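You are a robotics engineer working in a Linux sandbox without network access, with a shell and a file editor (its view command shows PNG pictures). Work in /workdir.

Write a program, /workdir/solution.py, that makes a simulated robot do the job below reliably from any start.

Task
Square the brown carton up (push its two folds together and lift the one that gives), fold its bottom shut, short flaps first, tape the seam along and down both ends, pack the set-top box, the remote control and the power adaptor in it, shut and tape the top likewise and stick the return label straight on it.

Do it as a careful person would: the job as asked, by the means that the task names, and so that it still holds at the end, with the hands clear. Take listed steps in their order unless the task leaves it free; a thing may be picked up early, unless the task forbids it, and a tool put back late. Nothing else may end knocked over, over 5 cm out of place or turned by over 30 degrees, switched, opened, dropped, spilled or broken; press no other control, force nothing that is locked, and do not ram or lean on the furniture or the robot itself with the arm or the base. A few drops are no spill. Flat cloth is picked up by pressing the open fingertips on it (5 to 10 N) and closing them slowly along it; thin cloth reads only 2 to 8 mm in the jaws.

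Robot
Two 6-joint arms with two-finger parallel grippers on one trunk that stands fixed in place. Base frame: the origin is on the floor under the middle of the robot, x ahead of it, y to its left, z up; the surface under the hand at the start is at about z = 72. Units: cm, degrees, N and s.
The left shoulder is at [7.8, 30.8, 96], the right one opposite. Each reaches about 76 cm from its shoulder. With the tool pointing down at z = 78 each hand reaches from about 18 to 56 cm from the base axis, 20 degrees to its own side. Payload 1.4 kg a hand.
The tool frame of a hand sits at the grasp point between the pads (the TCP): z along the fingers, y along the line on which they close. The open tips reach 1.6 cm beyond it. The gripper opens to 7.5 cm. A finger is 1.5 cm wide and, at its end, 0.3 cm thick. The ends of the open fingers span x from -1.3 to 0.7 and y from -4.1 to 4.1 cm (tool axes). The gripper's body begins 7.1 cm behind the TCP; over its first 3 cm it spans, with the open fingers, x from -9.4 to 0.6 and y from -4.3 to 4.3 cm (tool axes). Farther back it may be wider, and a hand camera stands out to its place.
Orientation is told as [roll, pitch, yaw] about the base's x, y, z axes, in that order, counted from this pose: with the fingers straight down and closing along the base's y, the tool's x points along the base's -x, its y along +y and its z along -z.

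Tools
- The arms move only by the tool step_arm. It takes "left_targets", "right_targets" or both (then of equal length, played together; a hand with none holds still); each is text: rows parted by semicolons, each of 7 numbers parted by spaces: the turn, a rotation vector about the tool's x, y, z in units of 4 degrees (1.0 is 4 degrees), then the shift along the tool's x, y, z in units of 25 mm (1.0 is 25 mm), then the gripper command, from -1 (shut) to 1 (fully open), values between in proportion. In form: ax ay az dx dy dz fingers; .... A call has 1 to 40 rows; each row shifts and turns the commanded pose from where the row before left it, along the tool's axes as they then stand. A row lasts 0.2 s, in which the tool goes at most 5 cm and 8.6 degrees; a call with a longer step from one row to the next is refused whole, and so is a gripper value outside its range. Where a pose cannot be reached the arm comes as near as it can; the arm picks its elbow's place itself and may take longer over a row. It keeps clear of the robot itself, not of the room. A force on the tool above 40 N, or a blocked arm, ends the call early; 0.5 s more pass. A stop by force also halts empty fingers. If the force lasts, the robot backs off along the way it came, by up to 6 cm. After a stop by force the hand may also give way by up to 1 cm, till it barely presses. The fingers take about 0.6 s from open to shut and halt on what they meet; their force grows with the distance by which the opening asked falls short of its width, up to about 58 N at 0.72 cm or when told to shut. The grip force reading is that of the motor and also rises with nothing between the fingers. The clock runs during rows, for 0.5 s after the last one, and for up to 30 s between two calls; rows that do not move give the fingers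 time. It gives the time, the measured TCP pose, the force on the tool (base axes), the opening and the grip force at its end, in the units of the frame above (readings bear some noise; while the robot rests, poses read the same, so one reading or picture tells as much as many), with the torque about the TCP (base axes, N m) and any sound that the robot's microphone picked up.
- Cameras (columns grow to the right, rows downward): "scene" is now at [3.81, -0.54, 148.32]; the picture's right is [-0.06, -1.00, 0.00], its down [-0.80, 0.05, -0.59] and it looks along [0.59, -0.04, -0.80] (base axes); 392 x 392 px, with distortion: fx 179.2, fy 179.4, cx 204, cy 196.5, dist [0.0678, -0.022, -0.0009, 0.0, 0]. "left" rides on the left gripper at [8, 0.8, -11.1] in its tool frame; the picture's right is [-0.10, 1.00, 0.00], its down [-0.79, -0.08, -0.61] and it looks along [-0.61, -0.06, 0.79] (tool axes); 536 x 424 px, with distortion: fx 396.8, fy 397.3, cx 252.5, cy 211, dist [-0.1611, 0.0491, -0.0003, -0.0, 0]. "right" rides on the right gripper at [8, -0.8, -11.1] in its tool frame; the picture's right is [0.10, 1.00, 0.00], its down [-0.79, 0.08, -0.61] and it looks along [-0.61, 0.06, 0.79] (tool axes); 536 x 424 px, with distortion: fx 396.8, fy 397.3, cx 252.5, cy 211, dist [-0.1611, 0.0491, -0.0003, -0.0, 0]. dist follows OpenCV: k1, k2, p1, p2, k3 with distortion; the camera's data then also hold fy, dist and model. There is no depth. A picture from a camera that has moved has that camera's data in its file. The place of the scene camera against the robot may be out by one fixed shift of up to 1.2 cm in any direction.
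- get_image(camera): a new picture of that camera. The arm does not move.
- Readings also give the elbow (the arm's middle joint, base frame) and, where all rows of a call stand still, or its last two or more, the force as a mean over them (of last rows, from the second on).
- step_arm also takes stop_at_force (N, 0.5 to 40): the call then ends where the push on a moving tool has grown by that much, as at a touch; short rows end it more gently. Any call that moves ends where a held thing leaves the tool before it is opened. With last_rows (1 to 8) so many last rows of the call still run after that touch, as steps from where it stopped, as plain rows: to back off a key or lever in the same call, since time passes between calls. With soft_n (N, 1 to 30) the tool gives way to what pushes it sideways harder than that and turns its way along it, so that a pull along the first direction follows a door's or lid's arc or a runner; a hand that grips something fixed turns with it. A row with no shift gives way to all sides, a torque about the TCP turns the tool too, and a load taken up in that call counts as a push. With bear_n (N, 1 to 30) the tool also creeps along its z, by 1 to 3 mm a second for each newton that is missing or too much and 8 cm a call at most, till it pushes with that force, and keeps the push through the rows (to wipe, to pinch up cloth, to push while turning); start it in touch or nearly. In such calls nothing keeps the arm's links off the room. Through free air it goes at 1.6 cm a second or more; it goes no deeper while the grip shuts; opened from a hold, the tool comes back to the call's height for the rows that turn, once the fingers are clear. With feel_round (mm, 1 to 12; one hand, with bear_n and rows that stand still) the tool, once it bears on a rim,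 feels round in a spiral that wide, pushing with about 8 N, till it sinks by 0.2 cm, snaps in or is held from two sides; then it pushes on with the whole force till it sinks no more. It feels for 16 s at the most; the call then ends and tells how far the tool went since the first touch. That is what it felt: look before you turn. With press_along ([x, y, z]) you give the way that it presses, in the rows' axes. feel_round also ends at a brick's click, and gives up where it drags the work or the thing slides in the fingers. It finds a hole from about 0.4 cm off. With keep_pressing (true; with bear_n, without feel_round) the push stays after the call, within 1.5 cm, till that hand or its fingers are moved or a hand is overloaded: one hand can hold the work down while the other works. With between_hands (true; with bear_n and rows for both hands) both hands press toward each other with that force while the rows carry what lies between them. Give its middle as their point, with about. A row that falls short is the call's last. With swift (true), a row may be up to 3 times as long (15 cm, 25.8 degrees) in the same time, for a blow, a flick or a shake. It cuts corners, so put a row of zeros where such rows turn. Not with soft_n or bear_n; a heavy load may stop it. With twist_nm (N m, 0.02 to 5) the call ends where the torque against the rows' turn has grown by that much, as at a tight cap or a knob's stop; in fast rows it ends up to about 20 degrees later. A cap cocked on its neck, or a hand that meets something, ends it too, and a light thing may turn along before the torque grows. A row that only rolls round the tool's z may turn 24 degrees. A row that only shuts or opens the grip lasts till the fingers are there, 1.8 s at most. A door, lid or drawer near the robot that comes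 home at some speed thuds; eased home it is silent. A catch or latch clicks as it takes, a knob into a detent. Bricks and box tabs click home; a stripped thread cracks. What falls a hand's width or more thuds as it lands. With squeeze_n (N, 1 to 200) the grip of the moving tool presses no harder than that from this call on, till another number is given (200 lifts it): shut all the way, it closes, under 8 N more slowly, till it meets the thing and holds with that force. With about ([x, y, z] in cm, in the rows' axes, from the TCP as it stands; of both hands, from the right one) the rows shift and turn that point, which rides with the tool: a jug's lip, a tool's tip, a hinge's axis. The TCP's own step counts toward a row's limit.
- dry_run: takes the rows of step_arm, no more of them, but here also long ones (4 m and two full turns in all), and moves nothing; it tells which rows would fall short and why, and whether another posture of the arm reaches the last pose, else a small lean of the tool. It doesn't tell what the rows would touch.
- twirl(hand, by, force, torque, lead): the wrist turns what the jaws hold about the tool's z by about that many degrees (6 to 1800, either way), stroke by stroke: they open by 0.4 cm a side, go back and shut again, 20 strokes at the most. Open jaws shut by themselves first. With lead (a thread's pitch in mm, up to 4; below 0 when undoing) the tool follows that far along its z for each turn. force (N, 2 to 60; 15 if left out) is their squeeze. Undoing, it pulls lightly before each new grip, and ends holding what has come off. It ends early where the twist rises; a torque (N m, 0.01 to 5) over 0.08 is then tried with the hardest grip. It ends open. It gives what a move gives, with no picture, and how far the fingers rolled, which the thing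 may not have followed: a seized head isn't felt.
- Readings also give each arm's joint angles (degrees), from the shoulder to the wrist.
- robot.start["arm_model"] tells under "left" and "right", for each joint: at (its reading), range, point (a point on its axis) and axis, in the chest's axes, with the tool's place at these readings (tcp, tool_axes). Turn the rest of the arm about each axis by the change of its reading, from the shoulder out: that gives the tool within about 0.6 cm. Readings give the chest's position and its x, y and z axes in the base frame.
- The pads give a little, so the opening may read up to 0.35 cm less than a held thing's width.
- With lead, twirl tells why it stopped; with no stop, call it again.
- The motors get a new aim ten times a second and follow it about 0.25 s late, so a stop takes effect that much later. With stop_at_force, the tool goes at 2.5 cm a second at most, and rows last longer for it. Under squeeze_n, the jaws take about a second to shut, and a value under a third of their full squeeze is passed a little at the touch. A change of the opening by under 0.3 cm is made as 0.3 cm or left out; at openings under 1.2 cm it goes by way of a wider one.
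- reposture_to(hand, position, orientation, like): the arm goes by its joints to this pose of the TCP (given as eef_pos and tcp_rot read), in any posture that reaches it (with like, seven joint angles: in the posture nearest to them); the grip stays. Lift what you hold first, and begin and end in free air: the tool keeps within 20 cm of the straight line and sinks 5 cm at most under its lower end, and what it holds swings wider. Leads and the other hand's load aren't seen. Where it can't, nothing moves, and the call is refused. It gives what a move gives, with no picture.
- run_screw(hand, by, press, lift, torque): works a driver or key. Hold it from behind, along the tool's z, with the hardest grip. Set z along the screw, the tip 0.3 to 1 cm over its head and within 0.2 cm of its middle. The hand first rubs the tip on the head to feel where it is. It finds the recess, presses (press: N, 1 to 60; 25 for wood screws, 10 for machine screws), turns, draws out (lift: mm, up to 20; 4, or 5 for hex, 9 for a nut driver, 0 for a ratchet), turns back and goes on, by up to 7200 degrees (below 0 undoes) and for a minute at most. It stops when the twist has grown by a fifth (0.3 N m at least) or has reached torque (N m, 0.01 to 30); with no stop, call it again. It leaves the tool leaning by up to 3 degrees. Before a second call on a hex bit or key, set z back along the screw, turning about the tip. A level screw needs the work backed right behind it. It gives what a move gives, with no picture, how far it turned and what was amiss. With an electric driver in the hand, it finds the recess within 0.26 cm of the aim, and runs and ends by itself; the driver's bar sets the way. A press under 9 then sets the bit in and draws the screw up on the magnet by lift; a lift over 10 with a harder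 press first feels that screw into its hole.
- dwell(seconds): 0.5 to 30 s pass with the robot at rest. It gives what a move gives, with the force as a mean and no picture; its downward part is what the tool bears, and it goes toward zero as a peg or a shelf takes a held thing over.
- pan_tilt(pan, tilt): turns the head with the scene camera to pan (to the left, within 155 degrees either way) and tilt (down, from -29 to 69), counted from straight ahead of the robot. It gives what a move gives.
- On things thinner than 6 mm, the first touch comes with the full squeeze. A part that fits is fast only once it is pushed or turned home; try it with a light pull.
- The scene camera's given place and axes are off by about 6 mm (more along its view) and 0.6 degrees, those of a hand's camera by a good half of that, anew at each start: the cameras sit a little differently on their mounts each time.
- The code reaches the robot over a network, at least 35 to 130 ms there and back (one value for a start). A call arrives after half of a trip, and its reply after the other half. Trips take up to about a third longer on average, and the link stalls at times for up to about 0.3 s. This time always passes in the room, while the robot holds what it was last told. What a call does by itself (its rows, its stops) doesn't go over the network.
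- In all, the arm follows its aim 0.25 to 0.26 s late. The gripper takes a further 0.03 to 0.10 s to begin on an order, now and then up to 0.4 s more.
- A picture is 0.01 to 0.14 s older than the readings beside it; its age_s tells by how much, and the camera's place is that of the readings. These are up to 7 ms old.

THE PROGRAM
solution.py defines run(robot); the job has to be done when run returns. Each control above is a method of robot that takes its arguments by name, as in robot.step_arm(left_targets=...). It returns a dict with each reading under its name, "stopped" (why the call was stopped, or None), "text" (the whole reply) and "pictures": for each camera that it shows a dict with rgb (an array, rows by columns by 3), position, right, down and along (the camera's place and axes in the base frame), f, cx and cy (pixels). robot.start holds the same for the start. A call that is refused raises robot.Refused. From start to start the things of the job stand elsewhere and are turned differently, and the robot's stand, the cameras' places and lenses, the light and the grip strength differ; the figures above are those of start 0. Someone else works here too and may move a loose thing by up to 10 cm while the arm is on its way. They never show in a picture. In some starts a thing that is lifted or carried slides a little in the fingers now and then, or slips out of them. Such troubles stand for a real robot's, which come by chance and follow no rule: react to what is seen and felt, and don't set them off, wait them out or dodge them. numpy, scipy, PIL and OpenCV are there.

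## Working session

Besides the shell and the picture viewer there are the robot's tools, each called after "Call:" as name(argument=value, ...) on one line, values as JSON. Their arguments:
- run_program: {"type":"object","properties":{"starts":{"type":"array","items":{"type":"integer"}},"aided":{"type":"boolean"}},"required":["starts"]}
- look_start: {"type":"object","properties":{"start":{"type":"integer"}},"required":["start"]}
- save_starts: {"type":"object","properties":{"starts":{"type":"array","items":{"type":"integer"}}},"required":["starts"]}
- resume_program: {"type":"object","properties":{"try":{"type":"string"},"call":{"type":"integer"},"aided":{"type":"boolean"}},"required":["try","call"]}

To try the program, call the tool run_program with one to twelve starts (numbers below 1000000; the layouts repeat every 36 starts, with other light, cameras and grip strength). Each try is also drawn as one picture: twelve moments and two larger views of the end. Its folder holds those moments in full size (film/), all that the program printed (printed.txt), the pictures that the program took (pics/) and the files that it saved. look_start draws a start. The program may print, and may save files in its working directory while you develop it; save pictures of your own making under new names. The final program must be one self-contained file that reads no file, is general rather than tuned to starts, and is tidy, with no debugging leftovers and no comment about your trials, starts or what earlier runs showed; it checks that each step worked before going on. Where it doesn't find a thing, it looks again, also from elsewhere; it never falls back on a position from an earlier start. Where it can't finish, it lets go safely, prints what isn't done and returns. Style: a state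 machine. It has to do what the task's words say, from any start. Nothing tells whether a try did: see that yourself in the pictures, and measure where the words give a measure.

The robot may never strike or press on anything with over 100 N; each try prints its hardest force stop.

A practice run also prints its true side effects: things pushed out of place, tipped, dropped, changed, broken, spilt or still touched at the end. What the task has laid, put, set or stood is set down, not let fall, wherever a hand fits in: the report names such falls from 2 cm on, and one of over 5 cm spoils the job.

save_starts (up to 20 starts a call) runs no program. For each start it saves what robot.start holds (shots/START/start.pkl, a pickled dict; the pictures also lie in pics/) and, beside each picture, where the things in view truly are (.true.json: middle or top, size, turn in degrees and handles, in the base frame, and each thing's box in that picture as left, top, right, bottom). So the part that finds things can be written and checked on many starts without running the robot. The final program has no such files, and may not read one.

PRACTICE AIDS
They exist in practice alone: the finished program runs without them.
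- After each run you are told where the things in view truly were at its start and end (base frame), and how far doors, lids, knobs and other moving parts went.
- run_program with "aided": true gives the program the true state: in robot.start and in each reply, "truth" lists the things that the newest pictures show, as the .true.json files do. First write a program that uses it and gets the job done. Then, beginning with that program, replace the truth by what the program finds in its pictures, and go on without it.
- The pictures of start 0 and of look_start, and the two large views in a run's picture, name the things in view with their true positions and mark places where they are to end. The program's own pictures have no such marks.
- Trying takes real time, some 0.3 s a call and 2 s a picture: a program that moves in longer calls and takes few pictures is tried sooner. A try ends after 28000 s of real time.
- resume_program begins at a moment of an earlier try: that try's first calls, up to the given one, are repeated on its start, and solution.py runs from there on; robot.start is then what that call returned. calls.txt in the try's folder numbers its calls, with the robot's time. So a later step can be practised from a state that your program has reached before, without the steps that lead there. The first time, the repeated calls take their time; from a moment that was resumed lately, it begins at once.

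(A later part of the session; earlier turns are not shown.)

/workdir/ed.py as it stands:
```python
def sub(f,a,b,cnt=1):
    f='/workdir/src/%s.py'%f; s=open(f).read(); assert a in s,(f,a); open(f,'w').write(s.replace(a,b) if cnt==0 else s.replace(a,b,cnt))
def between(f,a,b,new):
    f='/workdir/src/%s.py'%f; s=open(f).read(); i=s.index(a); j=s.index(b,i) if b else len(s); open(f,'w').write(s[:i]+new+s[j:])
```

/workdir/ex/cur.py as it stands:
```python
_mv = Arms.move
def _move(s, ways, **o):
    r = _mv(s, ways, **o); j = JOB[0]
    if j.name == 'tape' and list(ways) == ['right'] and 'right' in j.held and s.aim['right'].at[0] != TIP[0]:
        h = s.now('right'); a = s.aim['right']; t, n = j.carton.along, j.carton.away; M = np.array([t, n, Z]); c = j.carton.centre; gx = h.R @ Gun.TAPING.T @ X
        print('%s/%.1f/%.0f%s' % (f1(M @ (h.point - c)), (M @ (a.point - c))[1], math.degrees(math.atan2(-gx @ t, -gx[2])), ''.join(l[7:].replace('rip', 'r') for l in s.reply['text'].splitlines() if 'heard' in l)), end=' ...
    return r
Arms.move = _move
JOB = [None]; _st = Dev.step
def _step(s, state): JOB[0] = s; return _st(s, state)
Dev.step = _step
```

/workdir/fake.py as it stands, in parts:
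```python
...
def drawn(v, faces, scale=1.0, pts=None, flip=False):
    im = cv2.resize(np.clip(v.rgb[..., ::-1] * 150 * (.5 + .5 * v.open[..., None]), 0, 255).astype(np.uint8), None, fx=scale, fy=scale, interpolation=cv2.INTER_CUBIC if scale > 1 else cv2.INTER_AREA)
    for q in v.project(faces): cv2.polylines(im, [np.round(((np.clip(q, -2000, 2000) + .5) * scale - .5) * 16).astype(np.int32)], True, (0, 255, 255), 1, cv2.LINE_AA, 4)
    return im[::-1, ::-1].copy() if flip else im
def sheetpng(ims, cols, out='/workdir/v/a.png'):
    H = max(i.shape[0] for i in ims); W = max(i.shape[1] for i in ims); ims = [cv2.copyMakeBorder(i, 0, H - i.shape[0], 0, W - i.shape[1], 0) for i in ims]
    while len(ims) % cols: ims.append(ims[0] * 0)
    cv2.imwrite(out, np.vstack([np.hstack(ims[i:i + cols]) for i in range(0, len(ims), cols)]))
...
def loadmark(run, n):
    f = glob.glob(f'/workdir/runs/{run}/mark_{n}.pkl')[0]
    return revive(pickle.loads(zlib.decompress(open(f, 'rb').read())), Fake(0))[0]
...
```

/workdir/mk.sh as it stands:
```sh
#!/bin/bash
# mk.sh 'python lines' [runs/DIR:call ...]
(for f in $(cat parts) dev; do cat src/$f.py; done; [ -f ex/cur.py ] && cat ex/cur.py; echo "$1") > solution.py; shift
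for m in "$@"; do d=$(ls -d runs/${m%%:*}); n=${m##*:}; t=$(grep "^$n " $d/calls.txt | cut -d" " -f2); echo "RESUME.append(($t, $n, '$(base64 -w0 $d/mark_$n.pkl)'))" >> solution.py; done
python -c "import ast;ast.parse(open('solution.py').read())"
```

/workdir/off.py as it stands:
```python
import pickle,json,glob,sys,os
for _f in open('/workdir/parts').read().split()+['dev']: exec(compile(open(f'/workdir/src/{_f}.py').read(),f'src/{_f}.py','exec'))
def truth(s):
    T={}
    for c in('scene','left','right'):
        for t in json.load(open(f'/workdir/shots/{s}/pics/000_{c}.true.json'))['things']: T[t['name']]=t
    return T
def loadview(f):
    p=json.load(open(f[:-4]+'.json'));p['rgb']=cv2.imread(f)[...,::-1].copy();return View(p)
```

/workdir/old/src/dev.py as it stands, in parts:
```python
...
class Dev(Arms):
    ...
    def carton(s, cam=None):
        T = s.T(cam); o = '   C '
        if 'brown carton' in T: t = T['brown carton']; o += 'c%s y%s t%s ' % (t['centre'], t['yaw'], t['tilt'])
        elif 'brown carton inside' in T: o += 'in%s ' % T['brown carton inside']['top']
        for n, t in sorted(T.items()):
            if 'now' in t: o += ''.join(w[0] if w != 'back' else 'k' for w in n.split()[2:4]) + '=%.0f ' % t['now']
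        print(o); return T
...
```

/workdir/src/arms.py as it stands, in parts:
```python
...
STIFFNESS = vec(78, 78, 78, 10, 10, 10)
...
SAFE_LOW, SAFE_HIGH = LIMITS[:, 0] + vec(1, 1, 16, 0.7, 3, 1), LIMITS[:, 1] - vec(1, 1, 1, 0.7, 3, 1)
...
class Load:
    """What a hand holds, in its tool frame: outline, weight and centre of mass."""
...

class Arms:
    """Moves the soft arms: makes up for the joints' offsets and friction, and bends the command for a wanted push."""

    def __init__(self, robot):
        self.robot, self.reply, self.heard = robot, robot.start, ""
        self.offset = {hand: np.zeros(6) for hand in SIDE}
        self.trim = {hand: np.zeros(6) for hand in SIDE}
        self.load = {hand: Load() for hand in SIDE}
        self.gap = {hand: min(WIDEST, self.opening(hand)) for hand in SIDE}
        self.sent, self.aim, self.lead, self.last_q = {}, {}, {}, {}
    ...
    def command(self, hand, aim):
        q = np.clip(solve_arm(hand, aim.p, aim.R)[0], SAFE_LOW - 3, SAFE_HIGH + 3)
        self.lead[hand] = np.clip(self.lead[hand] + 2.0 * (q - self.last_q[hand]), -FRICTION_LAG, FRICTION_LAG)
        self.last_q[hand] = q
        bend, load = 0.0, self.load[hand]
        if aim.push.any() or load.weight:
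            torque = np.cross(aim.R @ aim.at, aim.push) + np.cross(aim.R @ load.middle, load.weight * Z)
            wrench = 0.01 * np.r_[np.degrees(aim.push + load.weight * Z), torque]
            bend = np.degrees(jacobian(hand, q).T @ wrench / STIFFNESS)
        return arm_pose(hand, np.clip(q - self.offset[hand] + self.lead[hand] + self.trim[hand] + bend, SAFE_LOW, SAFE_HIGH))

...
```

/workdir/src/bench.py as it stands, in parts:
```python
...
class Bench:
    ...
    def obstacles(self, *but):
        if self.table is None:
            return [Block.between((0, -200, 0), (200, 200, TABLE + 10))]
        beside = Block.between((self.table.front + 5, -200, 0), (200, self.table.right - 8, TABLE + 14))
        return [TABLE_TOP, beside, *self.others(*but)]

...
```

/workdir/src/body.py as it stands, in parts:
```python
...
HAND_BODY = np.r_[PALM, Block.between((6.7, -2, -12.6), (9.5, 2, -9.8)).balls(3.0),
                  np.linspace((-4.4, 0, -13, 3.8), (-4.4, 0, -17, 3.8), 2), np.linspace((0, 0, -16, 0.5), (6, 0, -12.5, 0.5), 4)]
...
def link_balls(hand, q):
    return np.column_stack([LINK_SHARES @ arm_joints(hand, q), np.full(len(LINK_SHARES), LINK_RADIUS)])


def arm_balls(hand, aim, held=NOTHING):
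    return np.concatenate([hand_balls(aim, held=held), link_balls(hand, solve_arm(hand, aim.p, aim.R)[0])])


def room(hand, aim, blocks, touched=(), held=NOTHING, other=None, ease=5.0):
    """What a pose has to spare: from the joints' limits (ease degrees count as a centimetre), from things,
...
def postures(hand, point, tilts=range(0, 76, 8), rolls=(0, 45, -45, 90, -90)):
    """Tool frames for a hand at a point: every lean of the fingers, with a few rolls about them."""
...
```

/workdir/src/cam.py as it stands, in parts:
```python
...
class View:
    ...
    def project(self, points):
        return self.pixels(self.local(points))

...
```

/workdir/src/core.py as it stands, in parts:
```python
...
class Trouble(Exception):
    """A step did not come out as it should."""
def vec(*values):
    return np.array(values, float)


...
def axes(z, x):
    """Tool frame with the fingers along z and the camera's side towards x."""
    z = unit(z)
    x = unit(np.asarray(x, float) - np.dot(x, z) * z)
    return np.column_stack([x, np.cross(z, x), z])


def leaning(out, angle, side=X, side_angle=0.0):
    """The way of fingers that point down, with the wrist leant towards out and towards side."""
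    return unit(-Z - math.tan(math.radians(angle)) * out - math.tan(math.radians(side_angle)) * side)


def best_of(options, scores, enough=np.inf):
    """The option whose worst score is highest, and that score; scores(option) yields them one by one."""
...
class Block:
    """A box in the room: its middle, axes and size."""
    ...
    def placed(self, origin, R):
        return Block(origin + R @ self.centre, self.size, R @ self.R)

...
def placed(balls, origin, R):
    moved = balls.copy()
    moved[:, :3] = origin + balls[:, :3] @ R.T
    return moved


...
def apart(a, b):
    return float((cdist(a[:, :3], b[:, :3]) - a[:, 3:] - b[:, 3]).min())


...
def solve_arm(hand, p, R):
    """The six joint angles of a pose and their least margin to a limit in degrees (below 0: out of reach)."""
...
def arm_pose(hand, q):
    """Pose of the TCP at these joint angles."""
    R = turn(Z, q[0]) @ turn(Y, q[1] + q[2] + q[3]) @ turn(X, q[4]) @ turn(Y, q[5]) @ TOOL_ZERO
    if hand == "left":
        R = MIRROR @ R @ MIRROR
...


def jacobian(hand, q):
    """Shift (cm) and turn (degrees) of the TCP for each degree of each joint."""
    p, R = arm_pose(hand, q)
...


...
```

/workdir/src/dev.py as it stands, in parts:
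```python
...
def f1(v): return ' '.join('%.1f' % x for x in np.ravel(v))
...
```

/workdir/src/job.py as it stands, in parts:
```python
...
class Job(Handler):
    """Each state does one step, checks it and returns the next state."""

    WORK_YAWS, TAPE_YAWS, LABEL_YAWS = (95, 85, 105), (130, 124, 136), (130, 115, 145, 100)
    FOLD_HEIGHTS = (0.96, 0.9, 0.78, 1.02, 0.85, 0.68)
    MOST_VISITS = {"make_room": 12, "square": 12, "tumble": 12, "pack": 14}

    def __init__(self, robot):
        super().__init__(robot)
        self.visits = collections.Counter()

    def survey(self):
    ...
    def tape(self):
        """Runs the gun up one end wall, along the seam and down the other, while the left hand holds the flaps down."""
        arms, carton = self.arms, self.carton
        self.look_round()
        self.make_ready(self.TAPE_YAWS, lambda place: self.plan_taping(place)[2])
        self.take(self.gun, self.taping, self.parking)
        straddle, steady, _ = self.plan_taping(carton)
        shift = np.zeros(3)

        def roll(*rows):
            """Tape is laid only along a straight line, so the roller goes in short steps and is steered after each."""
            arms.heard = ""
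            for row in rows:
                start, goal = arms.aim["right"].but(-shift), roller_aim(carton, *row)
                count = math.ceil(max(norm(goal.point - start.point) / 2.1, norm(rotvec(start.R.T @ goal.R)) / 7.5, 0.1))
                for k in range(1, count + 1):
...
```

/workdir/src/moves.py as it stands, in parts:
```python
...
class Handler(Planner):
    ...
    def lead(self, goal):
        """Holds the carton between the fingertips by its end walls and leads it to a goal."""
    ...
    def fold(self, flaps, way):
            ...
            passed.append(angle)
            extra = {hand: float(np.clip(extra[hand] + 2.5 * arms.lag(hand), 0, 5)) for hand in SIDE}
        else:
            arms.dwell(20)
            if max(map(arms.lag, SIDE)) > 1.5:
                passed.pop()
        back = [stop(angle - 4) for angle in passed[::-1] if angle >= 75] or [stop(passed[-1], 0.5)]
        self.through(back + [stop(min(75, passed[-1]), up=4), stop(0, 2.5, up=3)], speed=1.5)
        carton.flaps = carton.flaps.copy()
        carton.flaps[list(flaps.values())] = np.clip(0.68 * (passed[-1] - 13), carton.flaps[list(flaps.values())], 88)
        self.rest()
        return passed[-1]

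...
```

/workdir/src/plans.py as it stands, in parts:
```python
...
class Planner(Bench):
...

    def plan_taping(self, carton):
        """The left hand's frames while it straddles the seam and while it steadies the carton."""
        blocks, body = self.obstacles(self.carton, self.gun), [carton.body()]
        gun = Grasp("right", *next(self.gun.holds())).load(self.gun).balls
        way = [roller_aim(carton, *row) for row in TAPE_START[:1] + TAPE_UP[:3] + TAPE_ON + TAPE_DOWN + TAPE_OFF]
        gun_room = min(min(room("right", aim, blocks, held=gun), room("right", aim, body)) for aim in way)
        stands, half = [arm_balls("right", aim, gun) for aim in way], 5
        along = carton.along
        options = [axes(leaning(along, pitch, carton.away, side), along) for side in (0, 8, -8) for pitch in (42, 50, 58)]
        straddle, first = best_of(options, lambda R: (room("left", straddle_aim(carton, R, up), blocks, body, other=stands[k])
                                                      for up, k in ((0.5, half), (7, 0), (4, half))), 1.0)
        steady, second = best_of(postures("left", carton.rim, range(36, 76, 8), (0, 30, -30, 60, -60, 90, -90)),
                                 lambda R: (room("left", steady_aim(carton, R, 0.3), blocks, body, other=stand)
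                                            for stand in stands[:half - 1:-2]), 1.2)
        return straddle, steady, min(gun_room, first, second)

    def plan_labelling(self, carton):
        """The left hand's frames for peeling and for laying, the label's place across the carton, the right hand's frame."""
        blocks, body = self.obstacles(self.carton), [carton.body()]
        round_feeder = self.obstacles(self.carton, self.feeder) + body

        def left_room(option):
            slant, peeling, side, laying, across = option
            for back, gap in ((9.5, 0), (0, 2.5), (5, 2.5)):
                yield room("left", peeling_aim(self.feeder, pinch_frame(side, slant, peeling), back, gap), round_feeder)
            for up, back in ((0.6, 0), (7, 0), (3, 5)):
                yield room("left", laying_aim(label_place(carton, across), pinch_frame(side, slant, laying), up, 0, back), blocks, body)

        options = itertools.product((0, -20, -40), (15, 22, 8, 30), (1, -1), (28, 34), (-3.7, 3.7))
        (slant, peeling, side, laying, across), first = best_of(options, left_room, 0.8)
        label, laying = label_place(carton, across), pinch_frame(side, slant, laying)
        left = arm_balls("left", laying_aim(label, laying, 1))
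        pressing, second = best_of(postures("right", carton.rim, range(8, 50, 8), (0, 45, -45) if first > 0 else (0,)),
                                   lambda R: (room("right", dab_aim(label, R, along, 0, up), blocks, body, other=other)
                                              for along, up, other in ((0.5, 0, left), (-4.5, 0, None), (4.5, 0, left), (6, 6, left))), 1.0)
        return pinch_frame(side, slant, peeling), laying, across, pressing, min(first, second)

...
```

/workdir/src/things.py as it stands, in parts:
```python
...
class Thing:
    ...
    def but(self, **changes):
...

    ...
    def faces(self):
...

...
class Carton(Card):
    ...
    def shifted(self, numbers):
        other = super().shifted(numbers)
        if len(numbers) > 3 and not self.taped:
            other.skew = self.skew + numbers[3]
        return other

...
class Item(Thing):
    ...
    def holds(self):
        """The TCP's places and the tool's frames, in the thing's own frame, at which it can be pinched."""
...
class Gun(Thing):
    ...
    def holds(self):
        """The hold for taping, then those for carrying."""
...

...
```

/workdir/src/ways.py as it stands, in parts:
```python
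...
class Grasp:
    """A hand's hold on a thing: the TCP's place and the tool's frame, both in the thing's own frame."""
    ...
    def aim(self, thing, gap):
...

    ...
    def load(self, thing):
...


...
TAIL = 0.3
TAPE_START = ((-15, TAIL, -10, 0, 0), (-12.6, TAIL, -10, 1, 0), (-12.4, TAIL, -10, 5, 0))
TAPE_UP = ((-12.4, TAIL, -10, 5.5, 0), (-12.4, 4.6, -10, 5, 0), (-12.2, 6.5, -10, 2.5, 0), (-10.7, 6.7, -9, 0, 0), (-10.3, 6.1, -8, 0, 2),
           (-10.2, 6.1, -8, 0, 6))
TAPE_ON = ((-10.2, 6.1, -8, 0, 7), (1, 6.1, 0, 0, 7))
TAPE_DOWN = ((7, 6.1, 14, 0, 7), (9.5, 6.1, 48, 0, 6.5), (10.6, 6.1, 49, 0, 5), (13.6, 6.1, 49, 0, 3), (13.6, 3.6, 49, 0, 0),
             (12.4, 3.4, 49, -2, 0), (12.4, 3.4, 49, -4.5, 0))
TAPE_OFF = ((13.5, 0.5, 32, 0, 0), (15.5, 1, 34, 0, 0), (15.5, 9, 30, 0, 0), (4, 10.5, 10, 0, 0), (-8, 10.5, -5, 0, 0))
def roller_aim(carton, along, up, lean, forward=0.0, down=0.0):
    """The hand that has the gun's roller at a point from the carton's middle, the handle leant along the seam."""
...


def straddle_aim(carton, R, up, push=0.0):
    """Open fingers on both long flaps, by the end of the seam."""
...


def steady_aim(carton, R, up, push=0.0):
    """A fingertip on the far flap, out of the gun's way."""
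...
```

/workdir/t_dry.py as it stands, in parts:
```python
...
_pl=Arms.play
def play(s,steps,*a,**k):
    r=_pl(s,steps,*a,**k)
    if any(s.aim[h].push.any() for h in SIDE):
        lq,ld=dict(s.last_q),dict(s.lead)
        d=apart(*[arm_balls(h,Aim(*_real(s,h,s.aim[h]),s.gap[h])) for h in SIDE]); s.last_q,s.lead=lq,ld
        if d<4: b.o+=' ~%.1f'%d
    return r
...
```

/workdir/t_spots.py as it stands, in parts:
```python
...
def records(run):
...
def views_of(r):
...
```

Call:
resume_program(try="115_start2", call=198, aided=true)

```text
start 2: the program ran to its end; ended at 495 s after 102 calls; force stops 0; side effects: none; picture: runs/121_start2/film.png
truly, at the start (base frame, cm): set-top box middle [27.1, 12.0, 73.4], turned 79.0 degrees; brown carton inside top [35.9, -13.5, 79.8], turned -89.0 degrees; remote control middle [44.3, 14.0, 73.0], turned -1.0 degrees; power adaptor middle [38.8, 6.1, 73.5], turned -13.0 degrees; return label middle [58.0, 9.2, 79.5], turned -99.0 degrees; brown carton front bottom flap middle [31.4, -13.6, 72.2], turned to 0.0 degrees (shut 90.0, open 0.0); brown carton left bottom flap middle [31.8, -10.1, 72.8], turned to 0.0 degrees (shut 90.0, open 0.0); brown carton back bottom flap middle [31.7, -28.6, 73.1], turned to 0.0 degrees (shut 90.0, open 0.0); brown carton left wall middle [40.0, -9.9, 72.8], turned to 2.0 degrees (shut 90.0, open 0.0); brown carton back wall middle [40.3, -28.4, 73.1], turned to 178.0 degrees (shut 90.0, open 0.0); brown carton left top flap middle [48.3, -9.8, 72.8], turned to 0.0 degrees (shut 90.0, open 0.0); brown carton front top flap middle [48.7, -13.3, 72.2], turned to 0.0 degrees (shut 90.0, open 0.0); brown carton back top flap middle [48.9, -28.3, 73.1],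 turned to 0.0 degrees (shut 90.0, open 0.0); blue tape gun middle [44.7, -49.7, 74.9], turned 7.0 degrees
truly, at the end (base frame, cm): brown carton middle [38.3, -18.8, 84.4], turned -51.0 degrees; brown carton inside top [44.3, -14.0, 88.6], turned -51.0 degrees; blue tape gun middle [44.0, -59.4, 74.9], turned 14.0 degrees; brown carton front bottom flap middle [41.3, -16.4, 89.2], turned to 90.3 degrees (shut 90.0, open 0.0); brown carton right bottom flap middle [48.7, -19.6, 88.8], turned to 90.8 degrees (shut 90.0, open 0.0); brown carton right wall middle [51.2, -22.5, 84.4], turned to 91.8 degrees (shut 90.0, open 0.0); brown carton right top flap middle [51.2, -22.5, 76.2], turned to -0.0 degrees (shut 90.0, open 0.0)
truly, parts that move: brown carton front bottom flap turns from 90 (shut) to 0 (open) degrees: 0 at the start, 0 to 90.4 on the way, 90.3 at the end; brown carton left bottom flap turns from 90 (shut) to 0 (open) degrees: 0 at the start, 0 to 92.5 on the way, 92.4 at the end; brown carton back bottom flap turns from 90 (shut) to 0 (open) degrees: 0 at the start, 0 to 90.4 on the way, 90.4 at the end; brown carton left wall turns from 90 (shut) to 0 (open) degrees: 2 at the start, 2 to 92.4 on the way, 91.8 at the end; brown carton back wall turns from 90 (shut) to 0 (open) degrees: 178 at the start, 87.6 to 178 on the way, 88.2 at the end; brown carton left top flap turns from 90 (shut) to 0 (open) degrees: 0 at the start, 0 to 0 on the way, -0 at the end; brown carton front top flap turns from 90 (shut) to 0 (open) degrees: 0 at the start, 0 to 0.8 on the way, 0.5 at the end; brown carton back top flap turns from 90 (shut) to 0 (open) degrees: 0 at the start, 0 to 1.3 on the way, 1.2 at the end
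-13.3 -0.1 -0.1/0.0/-11 | -12.2 -0.0 0.1/0.1/-11 | -11.8 -0.1 0.2/0.1/-11 | -11.8 -0.0 0.2/0.2/-11 | -11.7 0.1 0.3/0.2/-10 | -11.7 -0.0 1.3/0.2/-10r | -11.7 0.1 2.8/0.2/-10 | -11.8 0.1 4.2/0.1/-10r | -9.7 -0.5 6.6/0.0/-13 | -10.2 0.5 6.6/0.5/-9 | -10.2 0.2 6.5/-0.1/-7 | -10.3 0.1 6.3/-0.2/-7r | -10.5 -0.1 6.3/-0.4/-7 | -10.4 -0.2 6.3/-0.3/-7 | -9.1 -0.2 6.3/-0.3/-5 | -7.3 -0.0 6.3/-0.0/-3r | -5.6 -0.0 6.3/0.1/-2r | -3.7 -0.1 6.3/0.1/-1r | -1.8 0.0 6.3/0.3/1r | 0.1 -0.1 6.3/0.3/2r | 2.0 -0.2 6.3/0.3/7 | 4.0 -0.2 6.3/0.5/12r | 5.9 -0.2 6.3/0.8/16r, r | 6.4 -0.1 6.2/0.8/23 | 6.8 -0.2 6.2/1.0/30 | 7.3 -0.2 6.2/1.2/37 | 7.8 -0.3 6.2/1.4/44 | 8.4 -0.0 6.2/1.7/51r | 9.7 0.2 6.2/1.7/52 | 11.3 0.3 6.3/1.6/51 | 13.8 -0.1 5.2/1.2/50 | 13.9 0.3 4.8/1.3/49 | 13.5 0.2 4.3/1.1/50 | 12.7 0.3 4.2/0.9/50 | 12.6 0.1 4.2/0.6/50r | 12.6 0.0 4.2/0.5/50 | 12.5 0.0 2.8/0.4/50r | 12.6 -0.0 1.5/0.4/49 | 12.6 -0.0 0.7/0.4/50r | 12.6 -0.2 0.5/0.4/42 | #286 snap; 12.6 -0.0 0.6/0.6/37snap | 14.5 -0.2 1.5/0.6/36 | -8.2 0.5 10.6/0.6/-5 | 198 tape: T1 @44,-15,127 e[0.6 -0.4 0.0 -1.4] w92/83 f92,91,90,90
289 check_tape: T1 @43,-14,128 e[-0.3 0.2 0.0 -0.3] w92/83 f-,91,90,-
Not done: pack the set-top box
```

```bash
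cd /workdir; cat > /tmp/e.py <<'E'
from ed import *
sub('arms','''class Arms:
    """Moves''','''def bend(hand, q, aim, load):
    """How far the joints' command has to lie beyond their angles for an aim's push and a load."""
    torque = np.cross(aim.R @ aim.at, aim.push) + np.cross(aim.R @ load.middle, load.weight * Z)
    wrench = 0.01 * np.r_[np.degrees(aim.push + load.weight * Z), torque]
    return np.degrees(jacobian(hand, q).T @ wrench / STIFFNESS)


def commanded_angles(hand, aim, load=Load()):
    q = solve_arm(hand, aim.p, aim.R)[0]
    return q + bend(hand, q, aim, load)


class Arms:
    """Moves''')
between('arms','        bend, load = 0.0, self.load[hand]','    def play(','''        q = q + bend(hand, q, aim, self.load[hand]) - self.offset[hand] + self.lead[hand] + self.trim[hand]
        return arm_pose(hand, np.clip(q, SAFE_LOW, SAFE_HIGH))

''')
between('ways','TAPE_UP =','TAPE_ON =','''TAPE_UP = ((-12.4, TAIL, -10, 5.5, 0), (-12.4, 4.2, -10, 5, 0), (-12.4, 4.9, -10, 2.5, 0), (-12.3, 6.5, -10, 1, 0), (-10.7, 6.7, -9, 0, 0),
           (-10.3, 6.1, -8, 0, 2), (-10.2, 6.1, -8, 0, 6))
''')
between('plans','    def plan_taping','    def plan_labelling','''    def plan_taping(self, carton):
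        """The left hand's frames while it straddles the seam and while it steadies the carton.

        The robot refuses commands that bring the right palm near the left arm's links, so these are kept well apart."""
        blocks, body = self.obstacles(self.carton, self.gun), [carton.body()]
        gun = Grasp("right", *next(self.gun.holds())).load(self.gun)
        first, second = ([roller_aim(carton, *row) for row in rows] for rows in ((TAPE_START[0], *TAPE_UP[::2], *TAPE_ON), TAPE_DOWN + TAPE_OFF))
        gun_room = min(min(room("right", aim, blocks, held=gun.balls), room("right", aim, body)) for aim in first + second)
        if gun_room < -1:
            return None, None, gun_room
        start, middle, *stands = (arm_balls("right", aim, gun.balls) for aim in (first[0], first[-1], *second[::2]))
        palms = np.concatenate([placed(HAND_BODY, *arm_pose("right", commanded_angles("right", aim, gun))) for aim in second[1:len(TAPE_DOWN)]])

        def straddling(R):
            for up, stand in ((0.5, middle), (7, start), (4, middle)):
                yield room("left", straddle_aim(carton, R, up), blocks, body, other=stand)

        def steadying(R):
            for stand in stands:
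                yield room("left", steady_aim(carton, R, 0.3), blocks, body, other=stand)
            yield 0.5 * apart(palms, link_balls("left", commanded_angles("left", steady_aim(carton, R, 0, 16)))) - 4.3

        options = [axes(leaning(carton.along, pitch, carton.away, side), carton.along) for side in (0, 8, -8) for pitch in (42, 50, 58)]
        straddle, straddle_room = best_of(options, straddling, 1.0)
        steady, steady_room = best_of(postures("left", carton.rim, range(36, 76, 8), (0, 30, -30, 60, -60, 90, -90)), steadying, 1.2)
        return straddle, steady, min(gun_room, straddle_room, steady_room)

''')
sub('job','''        straddle, steady, _ = self.plan_taping(carton)
''','''        straddle, steady, spare = self.plan_taping(carton)
        if spare < -1:
            raise Trouble("there is no room for taping")
''')
E
python - < /tmp/e.py; ./mk.sh ""; cat > /tmp/g.py <<'E'
from fake import *
j=loadmark('115_start1',198)
j.items=[]; j.gun.at=vec(44,-62,0); j.feeder.at=vec(70,20,0); j.table.leaflet=Block((150,0,80),(1,1,1))
for T in (1,3):
  for yaw in (124,130,136,142,148):
    print('T%d psi%d'%(T,yaw),end=': ')
    for x in (41,45,49):
        print('x%d'%x,' '.join('%4.1f'%max(-9,j.plan_taping(j.carton.but(at=vec(x,y,0),yaw=yaw,tumbles=T))[2]) for y in (-27,-23,-19,-15,-11)),end=' | ')
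    print()
E
time python - < /tmp/g.py
```

```text
T1 psi124: x41  1.0  0.7  0.7 -0.5 -1.4 | x45  0.9  0.7 -0.2 -0.0 -1.7 | x49  0.1  0.2 -0.7 -1.9 -1.5 | 
T1 psi130: x41  0.5 -0.9 -1.1 -1.1 -1.1 | x45  1.5  1.3  1.1  0.9 -0.5 | x49  1.2  1.0  0.9  0.3  0.1 | 
T1 psi136: x41 -2.5  0.7 -2.4 -2.5 -2.5 | x45 -0.6  1.4  1.5  1.3  1.1 | x49 -3.6  1.4  1.5  1.1  1.0 | 
T1 psi142: x41 -4.5 -1.5 -0.3 -3.5 -3.5 | x45 -3.8 -0.5  1.2  0.5  0.5 | x49 -7.2 -4.4  0.8  1.2  1.3 | 
T1 psi148: x41 -5.5 -4.5 -0.8 -1.4 -4.2 | x45 -7.7 -4.3  0.0  1.3 -0.2 | x49 -9.0 -8.0 -5.6 -3.8  0.5 | 
T3 psi124: x41  1.0  0.7  0.0 -1.1 -2.2 | x45  0.9  0.3 -0.0 -1.4 -2.1 | x49 -0.1 -0.1 -1.2 -1.9 -1.9 | 
T3 psi130: x41  0.5 -0.9 -1.1 -1.1 -1.1 | x45  1.1  1.3  1.1  0.1 -1.0 | x49  1.2  0.9  0.6  0.1 -1.2 | 
T3 psi136: x41 -2.5  0.7 -2.4 -2.5 -2.5 | x45 -0.7  1.2  1.4  1.3  0.4 | x49  0.6  1.6  1.2  1.1  0.3 | 
T3 psi142: x41 -5.5 -1.5 -0.3 -3.5 -3.5 | x45 -4.0 -0.5  1.2  0.5  0.5 | x49 -4.3  0.5  1.5  1.6  1.2 | 
T3 psi148: x41 -5.7 -4.6 -0.8 -1.4 -4.2 | x45 -5.1 -4.0 -0.0  1.3 -0.2 | x49 -8.2 -5.2  0.2  1.2  1.5 | 
real	0m22.529s
user	0m22.348s
sys	0m0.124s
```

```bash
cd /workdir; cat > /tmp/e.py <<'E'
from ed import *
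sub('job','(130, 124, 136)','(136, 130, 142)')
sub('things','if len(numbers) > 3 and not self.taped:','if len(numbers) > 3 and self.tumbles < 2 and not self.flaps.any():')
sub('moves','''        carton.flaps = carton.flaps.copy()
''','''        carton.flaps, carton.skew = carton.flaps.copy(), 0.0
''')
E
python - < /tmp/e.py; ./mk.sh ""; cat t_spots.py; ls runs/115_start3/pics/*.png | xargs -n1 basename | tail -n 42 | tr '\n' ' '
```

```text
from fake import *
NAMES={'tape gun':'blue tape gun','label feeder':'return label','label':'return label'}
def records(run):
    n,S=pickle.load(open(f'runs/{run}/spots.pkl','rb')); pics=sorted(glob.glob(f'runs/{run}/pics/*.png'),key=lambda f:int(os.path.basename(f).split('_')[0]))
    for b in S:
        r=revive(pickle.loads(zlib.decompress(b)),None); r['pics']=pics[-n:] if n else []; r['run']=run; yield r
def views_of(r):
    out=[]
    for shot,at,R,op,col in r['views']:
        v=loadview(r['pics'][shot]); v.at,v.R=at,R; v.open=np.unpackbits(op)[:v.open.size].reshape(v.open.shape)>0; v.balance(col); out.append(v)
    return out
def error(r,t=None):
    t=t or r['found']; T=r['T']
    try:
        if isinstance(t,FlatCarton):
            q=T['brown carton inside']; d=t.at-vec(*q['top'])-4.2*heading(q['yaw']+90)-7.5*heading(q['yaw']); y=wrap(t.yaw-q['yaw'],180)
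        elif isinstance(t,Carton):
            c,u,v,w=frame(T); d=t.centre-c; y=wrap(t.yaw-bearing(u),180)
        elif isinstance(t,Gun):
            q=T['blue tape gun']; d=t.at-vec(*q['centre']); y=wrap(t.yaw-q['yaw'],180)
        else:
            q=T[NAMES.get(t.name,t.name)]; d=t.at-vec(*q['centre']); y=wrap(t.yaw-q['yaw']-90*isinstance(t,Label),180)
    except Exception: return None
    d=level(d)-r['gauge']; return np.r_[(t.R.T@d)[:2],y]
if __name__=='__main__':
    lim=float(sys.argv[1]); by=collections.defaultdict(list)
    for run in sys.argv[2:]:
        for k,r in enumerate(records(run)):
            e=error(r)
            if e is None or r['state']=='survey': continue
            t=r['found']; key=(t.name[:7]+str(getattr(t,'tumbles','')),'far' if len(r['views'])==1 else 'near')
            if r['quality']>=0.5: by[key].append(e)
            if key[1]=='near' and (norm(e[:2])>lim or abs(e[2])>4*lim) or r['quality']<0.5: print(run,k,r['n'],r['state'],*key,f1(e),'q%.2f'%r['quality'])
    for key,E in sorted(by.items()): E=np.array(E); print(*key,len(E),'mean',f1(E.mean(0)),'sd',f1(E.std(0)),'max',f1(np.abs(E).max(0)))
371_left.png 373_scene.png 374_left.png 385_scene.png 390_scene.png 391_right.png 393_scene.png 394_right.png 404_scene.png 405_right.png 416_scene.png 417_scene.png 423_scene.png 424_left.png 426_scene.png 427_left.png 432_scene.png 433_scene.png 439_scene.png 440_left.png 445_scene.png 451_scene.png 452_left.png 454_scene.png 455_left.png 469_scene.png 475_scene.png 476_right.png 481_scene.png 482_right.png 487_scene.png 488_scene.png 493_scene.png 494_right.png 496_scene.png 497_right.png 502_scene.png 503_scene.png 509_scene.png 510_right.png 514_scene.png 515_right.png 
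```

```bash
cd /workdir; cat src/cam.py src/eyes.py
```

```text
# ---------------------------------------------------------------- pictures

def ramp(value, low, high):
    return np.clip((value - low) / (high - low), 0, 1)


class View:
    """A picture freed of distortion, with its camera. The columns of R are its right, its down and the line of sight."""

    def __init__(self, picture):
        self.at = np.asarray(picture["position"], float)
        u, _, vt = np.linalg.svd(np.column_stack([picture["right"], picture["down"], picture["along"]]))
        self.R = u @ vt
        self.focal, self.middle = vec(picture["f"], picture.get("fy", picture["f"])), vec(picture["cx"], picture["cy"])
        K = np.r_[np.c_[np.diag(self.focal), self.middle], [Z]]
        rgb = np.asarray(picture["rgb"], np.float32)
        maps = cv2.initUndistortRectifyMap(K, vec(*picture.get("dist", np.zeros(5))), None, K, rgb.shape[1::-1], cv2.CV_32FC1)
        self.rgb = np.maximum(cv2.remap(rgb, *maps, cv2.INTER_CUBIC), 0)
        self.open = cv2.remap(np.ones(rgb.shape[:2], np.float32), *maps, cv2.INTER_LINEAR) > 0.99

    def local(self, points):
        return (points - self.at) @ self.R

    def pixels(self, local):
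        return local[..., :2] / np.maximum(local[..., 2:], 0.5) * self.focal + self.middle

    def project(self, points):
        return self.pixels(self.local(points))

    def takes_in(self, points):
        """Whether all the points lie within the picture."""
        pixels = self.project(points)
        return bool(((pixels > 0) & (pixels < self.open.shape[::-1])).all())

    def rays(self, pixels):
        """Lines of sight in the camera's own axes."""
        return np.concatenate([(pixels - self.middle) / self.focal, np.ones_like(pixels[..., :1])], -1)

    def on_level(self, pixels, z):
        rays = self.rays(np.asarray(pixels, float)) @ self.R.T
        return self.at + rays * (z - self.at[2]) / np.minimum(rays[..., 2:], -1e-3)

    def spots(self, z):
        """The point of a level that each pixel shows."""
        return self.on_level(np.stack(np.indices(self.open.shape)[::-1], -1), z)

    def shape(self, pixel_groups):
        """Mask of the convex hulls of groups of pixels."""
        mask = np.zeros(self.open.shape, np.uint8)
        for pixels in pixel_groups:
            corners = np.round(16 * np.clip(pixels.reshape(-1, 2), -2000, 2500)).astype(np.int32)
            cv2.fillConvexPoly(mask, cv2.convexHull(corners), 1, shift=4)
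        return mask > 0

    def without(self, ball_groups, pad):
        """The same view with all that these bodies cover left out."""
        ring, groups = np.array([heading(a)[:2] for a in range(0, 360, 45)]), []
        for balls in ball_groups:
            local = self.local(balls[:, :3])
            ahead = local[:, 2] > 1.5
            if ahead.any():
                radius = (balls[ahead, 3] + pad) * self.focal[0] / local[ahead, 2]
                groups.append(self.pixels(local[ahead])[:, None] + radius[:, None, None] * ring)
        rest = copy.copy(self)
        rest.open = self.open & ~self.shape(groups)
        return rest

    def table_colour(self):
        """The colour of the lit table top: the greenest that is common where the table must be."""
        spot, rgb = self.spots(TABLE), cv2.GaussianBlur(self.rgb, (0, 0), 1) + 1
        colours = rgb[self.open & (rgb[..., 1] > 50) & (np.abs(spot[..., :2] - (56, -22)) < (20, 34)).all(-1)]
        if len(colours) < 300:
            return None
        redness = np.log(colours[:, 0] / colours[:, 1])
        steps = np.arange(-0.5, 0.5, 0.01)
        counts = np.array([(np.abs(redness - step) < 0.025).sum() for step in steps])
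        first = int(np.argmax(counts > 0.2 * counts.max()))
        colours = colours[np.abs(redness - steps[first + counts[first:first + 8].argmax()]) < 0.03]
        return np.median(colours[colours[:, 1] >= np.median(colours[:, 1])], 0)

    def balance(self, table_colour):
        """Works out the colour measures, in which the lit table is a neutral 1."""
        self.rgb = self.rgb / table_colour.astype(np.float32)
        r, g, b = np.moveaxis(cv2.GaussianBlur(self.rgb, (0, 0), 0.5), -1, 0)
        self.light, self.warm = (r + g + b) / 3, r - b
        self.warmth, self.redness = (r - b) / (r + b + 0.12), (r - g) / (r + g + 0.12)
        self.pinkness = (r + b - 2 * g) / (2 * g + 0.12)


def sample(image, pixels):
    pixels = pixels.astype(np.float32)
    return cv2.remap(image.astype(np.float32), pixels[..., 0], pixels[..., 1], cv2.INTER_LINEAR)


class Look:
    """How a kind of thing shows in a view: how like it each pixel is, and a measure that steps at its edge."""

    def __init__(self, view, likeness, contrast):
        self.view, self.likeness, self.contrast = view, likeness.astype(np.float32), contrast
        self.votes = np.where(view.open, 2 * self.likeness - 1, 0).astype(np.float32)

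    def cover(self, faces):
        return self.view.shape(self.view.project(faces))

    def score(self, faces):
        """The votes within an outline, weighted by the size of a pixel on the table."""
        return float(self.votes[self.cover(faces)].sum() * ((self.view.at[2] - TABLE) / self.view.focal[0]) ** 2)

    def agreement(self, faces):
        """Which share of an outline is in sight, and how well it is filled by the thing and only just."""
        inside = self.cover(faces)
        width = 2 * max(2, round(0.08 * math.sqrt(inside.sum()))) + 1
        ring = (cv2.dilate(inside.astype(np.uint8), np.ones((width, width))) > 0) & ~inside & self.view.open
        seen = inside & self.view.open
        filled = self.likeness[seen].sum() / (seen.sum() + self.likeness[ring].sum() + 1)
        return seen.sum() / (inside.sum() + 1), float(filled)

    def edges(self, faces, reach, shares):
        """For points on the outline of faces (camera axes): which are usable, their normals and the edge's pixels."""
        view = self.view
        points = edge_points(faces, shares)
        pixels = view.pixels(points)
        along = view.pixels(points + 0.01 * (np.roll(faces, -1, 1) - faces)[:, :, None]) - pixels
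        normals = along[..., ::-1] * (1, -1) / (np.linalg.norm(along, axis=-1, keepdims=True) + 1e-9)
        inward = view.pixels(points + 0.01 * (faces.mean(1)[:, None, None] - points)) - pixels
        normals *= -np.sign((normals * inward).sum(-1, keepdims=True))
        pixels, normals = pixels.reshape(-1, 2), normals.reshape(-1, 2)
        usable = ~pierces(view.rays(pixels + 0.3 * normals), faces) & (points[..., 2].ravel() > 3)
        offsets = np.arange(-reach - 3, reach + 3.1, 0.5)
        lines = pixels[:, None] + offsets[:, None] * normals[:, None]
        like, contrast, seen = (sample(image, lines) for image in (self.likeness, self.contrast, view.open))
        window = lambda image, a, b: sum(image[:, 6 + k:len(offsets) - 6 + k] for k in range(a, b + 1)) / (b - a + 1)
        step = np.maximum(window(contrast, -3, -1) - window(contrast, 1, 3), 0)
        gate = ramp(window(like, -6, -2) - window(like, 2, 6), 0.15, 0.6) * (window(seen, -6, 6) > 0.99)
        strength = step * gate / (1 + (offsets[6:-6] / reach) ** 2)
        peak = strength.argmax(1)
        near = np.abs(np.arange(strength.shape[1]) - peak[:, None]) <= 3
        found = (near * step ** 3 * offsets[6:-6]).sum(1) / ((near * step ** 3).sum(1) + 1e-12)
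        usable &= (gate[np.arange(len(peak)), peak] > 0.5) & (strength.max(1) > 0.01) & (seen[:, len(offsets) // 2] > 0.99)
        return usable, normals[usable], (pixels + found[:, None] * normals)[usable]


def edge_points(faces, shares):
    return faces[:, :, None] + shares[:, None] * (np.roll(faces, -1, 1) - faces)[:, :, None]


def pierces(rays, faces):
    """Whether rays from the origin go through any of the parallelograms."""
    frames = np.stack([faces[:, 0], faces[:, 1] - faces[:, 0], faces[:, 3] - faces[:, 0]], -1)
    k = np.einsum("fij,nj->nfi", np.linalg.pinv(frames), rays)
    return ((k[..., 1:] > 0) & (k[..., 1:] < k[..., :1])).all(-1).any(1)


def fit_edges(looks, model, spread, reaches, noise):
    """Fits numbers, each about 0 with its spread, so that the outlines of model(numbers) lie on the looks' edges.

    The model gives faces in each camera's axes. Reach and noise are in cm at the thing. Edge points of a look that
    face the same way share their weight. Returns the numbers and, for each look, how many edge points agree."""
    spread, shares = np.asarray(spread, float), np.linspace(0.06, 0.94, 9)
    x = np.zeros(len(spread))
    for reach in reaches:
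        faces = model(x * spread)
        scales = [look.view.focal[0] / max(8, np.median(f[..., 2])) for look, f in zip(looks, faces)]
        edges = [look.edges(f, max(2, round(reach * scale)), shares) for look, f, scale in zip(looks, faces, scales)]

        def misses(x):
            return [((look.view.pixels(edge_points(f, shares).reshape(-1, 3)[usable]) - target) * normals).sum(1) / scale
                    for look, f, scale, (usable, normals, target) in zip(looks, model(x * spread), scales, edges)]

        miss = np.concatenate(misses(x))
        slope = np.array([np.concatenate(misses(x + 1e-3 * e)) - miss for e in np.eye(len(x))]).T / 1e-3
        alike = np.concatenate([np.exp(-cdist(normals, normals, "sqeuclidean") / 0.1).sum(1) for _, normals, _ in edges])
        share = 2 / np.maximum(alike, 5) / noise ** 2
        step = np.zeros(len(x))
        for width in (2 * reach, reach / 2, reach / 4, reach / 5):
            weight = share / (1 + ((miss + slope @ step) / max(width, 2 * noise)) ** 2) ** 2
            normal = slope.T @ (weight[:, None] * slope) + np.eye(len(x))
            step = -np.linalg.solve(normal, slope.T @ (weight * miss) + x)
        x = x + step
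    return x * spread, [int((np.abs(m) < 0.35).sum()) for m in misses(x)]


PLAN_CORNER, PLAN_STEP, PLAN_SHAPE = vec(100, 45, 0), 0.4, (220, 320)


def plan_spots(z):
    """The places that the pixels of a plan of the table stand for."""
    rows, cols = np.indices(PLAN_SHAPE)
    return level(PLAN_CORNER, z) - PLAN_STEP * (rows[..., None] * X + cols[..., None] * Y)


def plan(view, image, z):
    return sample(image, view.project(plan_spots(z)))


def search_plan(look, outlines, z, allowed):
    """Where on the table an outline fits best. The outlines are faces about a middle: {yaw: (middle, faces)}."""
    view, best = look.view, (-np.inf, None, None)
    votes = plan(view, look.votes, z)
    for yaw, (middle, faces) in outlines.items():
        spots = np.clip((level(middle, z) - view.on_level(view.project(faces), z))[..., 1::-1], -45, 45) / PLAN_STEP
        half = int(np.abs(spots).max()) + 5
        inside = np.zeros((2 * half + 1,) * 2, np.uint8)
        for face in spots:
            cv2.fillConvexPoly(inside, np.round(16 * (face + half)).astype(np.int32), 1, shift=4)
        pattern = 1.5 * inside - 0.5 * cv2.dilate(inside, np.ones((7, 7)))
        score = np.where(allowed, cv2.filter2D(votes, -1, pattern, borderType=cv2.BORDER_CONSTANT), -np.inf)
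        row, col = np.unravel_index(score.argmax(), score.shape)
        if score[row, col] > best[0]:
            best = (score[row, col], PLAN_CORNER - PLAN_STEP * vec(row, col, 0), float(yaw))
    return best[1:]


# ---------------------------------------------------------------- the cameras

class Eyes:
    """Takes pictures and places them in the one frame that the cameras and the arms share."""

    FIX_SPREAD = {"scene": (0.5, 0.5, 0.6, 0.4, 0.4, 0.4), "left": (0.2,) * 3 + (0.25,) * 3, "right": (0.2,) * 3 + (0.25,) * 3}
    OFFSET_SPREAD = (1, 1, 1, 3, 2, 2)

    def __init__(self, arms):
        self.arms, self.mount, self.colour = arms, {}, {}
        self.fix = {camera: np.zeros(6) for camera in self.FIX_SPREAD}
        for hand in SIDE:
            view, (p, R) = View(arms.robot.start["pictures"][hand]), arms.reading(hand)
            self.mount[hand] = (R.T @ (view.at - p), R.T @ view.R)

    def told(self, camera, view):
        """What the robot tells of a camera's place: the pose itself, or the arm's joint angles."""
        if camera == "scene":
            return view.at, view.R
        at, R = self.mount[camera]
        return solve_arm(camera, view.at - view.R @ R.T @ at, view.R @ R.T)[0]

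    def place(self, camera, told, fix, offset):
        if camera == "scene":
            return told[0] + fix[:3], told[1] @ from_rotvec(fix[3:])
        (p, R), (at, mounted) = arm_pose(camera, told + offset), self.mount[camera]
        return p + R @ (at + fix[:3]), R @ mounted @ from_rotvec(fix[3:])

    def picture(self, camera):
        """A view in plain colours with the robot's own parts left out, and what was told of its place."""
        arms = self.arms
        view = View(arms.robot.get_image(camera=camera)["pictures"][camera])
        told = self.told(camera, view)
        view.at, view.R = self.place(camera, told, self.fix[camera], arms.offset.get(camera))
        for hand in SIDE:
            aim = arms.now(hand)
            parts, held = arm_parts(hand, aim), placed(arms.load[hand].balls, aim.p, aim.R)
            view = view.without(parts[:3], 0.35) if hand == camera else view.without(parts, 0.9)
            view = view.without([held], 0.6)
        return view, told

    def view(self, camera):
        view = self.picture(camera)[0]
        if camera not in self.colour:
            self.learn_colour(camera, [view])
        view.balance(self.colour[camera])
        return view

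    def learn_colour(self, camera, views):
        colours = [colour for colour in (view.table_colour() for view in views) if colour is not None]
        if not colours:
            raise Trouble(f"the {camera} camera does not see the table")
        self.colour[camera] = np.median(colours, 0)

    def aim_at(self, hand, target, eye, roll=0.0):
        """The pose of a hand whose camera looks from eye, with the target clear of the fingers."""
        along = unit(target - eye)
        right = unit(np.cross(Z, target - shoulder(hand)))
        right = unit(right - (right @ along) * along)
        camera = turn(along, roll) @ np.column_stack([right, np.cross(along, right), along]) @ turn(X, -9)
        R = camera @ self.mount[hand][1].T
        return Aim(eye - R @ self.mount[hand][0], R, WIDEST)

    def lookouts(self, hand, target, blocks, count, distances=(27, 40), slopes=(35, 85)):
        """Free poses from which a hand sees the target, as unlike each other as can be."""
        rng, found, other = np.random.default_rng(0), [], self.arms.balls(OTHER[hand])
        for _ in range(4000):
            way, slope = heading(bearing(shoulder(hand) - target) + rng.uniform(-80, 80)), heading(rng.uniform(*slopes))
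            aim = self.aim_at(hand, target, target + rng.uniform(*distances) * (slope[0] * way + slope[1] * Z), rng.uniform(-70, 70))
            if margin(hand, aim) > 8 and room(hand, aim, blocks, other=other) > 1.5:
                found.append(aim)
            if len(found) == 8 * count:
                break
        if len(found) < count:
            raise Trouble(f"the {hand} hand finds no place to look from")
        found.sort(key=lambda aim: norm(aim.p - target))
        angles, picked = np.array([solve_arm(hand, aim.p, aim.R)[0] for aim in found]), [0]
        while len(picked) < count:
            picked.append(int(cdist(angles, angles[picked]).min(1).argmax()))
        return [found[k] for k in sorted(picked, key=lambda k: angles[k, 5])]

    def calibrate(self, flat, blocks):
        """Lets both hands look at the flat carton from many sides; finds the joints' offsets and the cameras' errors.

        Returns the carton as it lies in the shared frame, or None if the pictures do not agree."""
        arms, shots = self.arms, [("scene", *self.picture("scene"))]
        for hand in SIDE:
            for aim in self.lookouts(hand, level(flat.at, flat.height), blocks, 8):
                arms.travel({hand: aim}, blocks)
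                shots.append((hand, *self.picture(hand)))
            arms.travel({hand: rest_aim(hand)}, blocks)
            self.learn_colour(hand, [view for camera, view, _ in shots if camera == hand])
        shots.append(("scene", *self.picture("scene")))
        for camera, view, _ in shots:
            view.balance(self.colour[camera])
        looks = [flat.look(view) for _, view, _ in shots]
        if fitted(flat, looks[:1]).way_from(fitted(flat, looks[-1:], (4, 3, 2, 1, 0.6))) > 0.6:
            return None

        def unpack(numbers):
            parts = np.split(numbers[3:], 5)
            return dict(zip(self.FIX_SPREAD, parts)), dict(zip(SIDE, parts[3:]))

        def model(numbers):
            (fix, offset), faces = unpack(numbers), flat.shifted(numbers).faces()
            places = [self.place(camera, told, fix[camera], offset.get(camera)) for camera, _, told in shots]
            return [(faces - at) @ R for at, R in places]

        spread = np.concatenate([(2, 2, 3), *self.FIX_SPREAD.values(), self.OFFSET_SPREAD, self.OFFSET_SPREAD])
        numbers, agreeing = fit_edges(looks, model, spread, (6, 5, 4, 3, 2, 1.2, 0.8, 0.6, 0.6), 0.12)
        if min(sum(n >= 12 for n, shot in zip(agreeing, shots) if shot[0] == hand) for hand in SIDE) < 6:
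            return None
        self.fix, arms.offset = unpack(numbers)
        for hand in SIDE:
            arms.resync(hand)
        return flat.shifted(numbers)
```

```bash
cd /workdir; python t_spots.py 0.8 115_start3 | tail -n 40; cat > /tmp/g.py <<'E'
from t_spots import *
R=[r for r in records('115_start3') if r['found'].name=='power adaptor' and r['n']>380]
ims=[]
for r in R[:5]:
    print(r['n'],f1(r['guesses'][0].at),f1(r['found'].at),'%.0f q%.2f'%(r['found'].yaw,r['quality']),r['T'].get('power adaptor',{}).get('centre'),len(r['views']))
    vs=views_of(r); v=vs[-1]; im=drawn(v,r['found'].faces(),1.0,flip=len(vs)>1)
    if len(vs)==1:
        u,w=v.project(vec(36,3,75)).astype(int); im=drawn(v,r['found'].faces(),4.0)[4*w-212:4*w+212,max(0,4*u-268):4*u+268]
    ims.append(im)
sheetpng(ims,3)
E
python - < /tmp/g.py
```

```text
115_start3 31 187 fold_long carton1 near 0.0 0.2 4.1 q0.92
115_start3 48 297 pack set-top near 1.0 0.2 -1.8 q0.79
115_start3 55 342 pack remote  near 0.0 0.3 3.9 q0.79
115_start3 64 398 pack power a near 0.9 1.1 2.8 q0.61
115_start3 67 411 pack power a near 1.4 0.4 -0.9 q0.89
115_start3 69 423 pack power a near 0.9 0.6 -1.3 q0.79
115_start3 70 426 pack power a near 0.9 0.5 -1.0 q0.77
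115_start3 72 447 pack power a near 1.1 0.3 -5.7 q0.70
115_start3 73 453 pack power a near 0.2 0.4 -11.6 q0.44
115_start3 76 465 pack power a near 1.1 0.3 -3.1 q0.70
115_start3 77 468 pack power a near 0.3 0.2 -3.0 q0.46
115_start3 80 481 pack power a near 1.1 -0.1 1.9 q0.71
115_start3 81 486 pack power a near 0.1 0.3 -6.9 q0.36
carton far 4 mean 0.1 0.0 0.1 sd 0.0 0.0 0.0 max 0.1 0.1 0.1
carton near 2 mean 0.2 0.1 0.2 sd 0.1 0.0 0.1 max 0.3 0.1 0.2
carton0 far 2 mean -0.1 -0.2 1.2 sd 0.0 0.0 0.0 max 0.1 0.2 1.2
carton0 near 1 mean -0.2 -0.2 0.9 sd 0.0 0.0 0.0 max 0.2 0.2 0.9
carton1 far 9 mean 0.1 0.5 2.6 sd 0.4 1.4 0.5 max 1.1 4.4 3.2
carton1 near 5 mean 0.2 0.1 1.5 sd 0.3 0.2 1.5 max 0.7 0.2 4.1
carton2 far 2 mean 0.1 -2.3 3.0 sd 0.4 2.2 1.7 max 0.5 4.5 4.7
carton2 near 1 mean 0.2 -0.1 1.1 sd 0.0 0.0 0.0 max 0.2 0.1 1.1
carton3 far 7 mean 0.1 -0.2 2.5 sd 0.1 0.1 0.3 max 0.2 0.2 2.9
carton3 near 2 mean 0.1 -0.3 2.0 sd 0.0 0.1 0.8 max 0.1 0.3 2.8
power a far 6 mean 0.7 0.5 -2.0 sd 0.1 0.4 1.7 max 0.9 1.2 4.8
power a near 8 mean 1.0 0.4 -0.9 sd 0.2 0.3 2.5 max 1.4 1.1 5.7
remote  far 2 mean 0.2 0.3 1.3 sd 0.1 0.1 0.6 max 0.3 0.3 1.9
remote  near 4 mean 0.1 0.1 1.4 sd 0.1 0.2 1.4 max 0.2 0.3 3.9
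set-top far 2 mean 0.5 0.3 1.2 sd 0.0 0.1 0.4 max 0.5 0.3 1.5
set-top near 4 mean 0.2 0.1 -0.7 sd 0.4 0.1 1.2 max 1.0 0.2 1.9
tape gu near 6 mean -0.0 -0.3 -0.3 sd 0.2 0.1 0.5 max 0.3 0.5 1.1
388 52.5 10.1 0.0 52.4 10.1 0.0 92 q0.85 [53.1, 9.0, 73.5] 1
395 52.4 10.1 0.0 52.6 9.9 0.0 94 q0.70 [53.1, 9.0, 73.5] 2
398 52.6 9.9 0.0 57.3 10.1 0.0 102 q0.61 [58.6, 9.1, 73.5] 2
404 57.3 10.1 0.0 57.3 10.2 0.0 96 q0.57 [58.6, 9.1, 73.5] 1
411 57.3 10.2 0.0 57.9 10.7 0.0 98 q0.89 [58.6, 9.1, 73.5] 2
```

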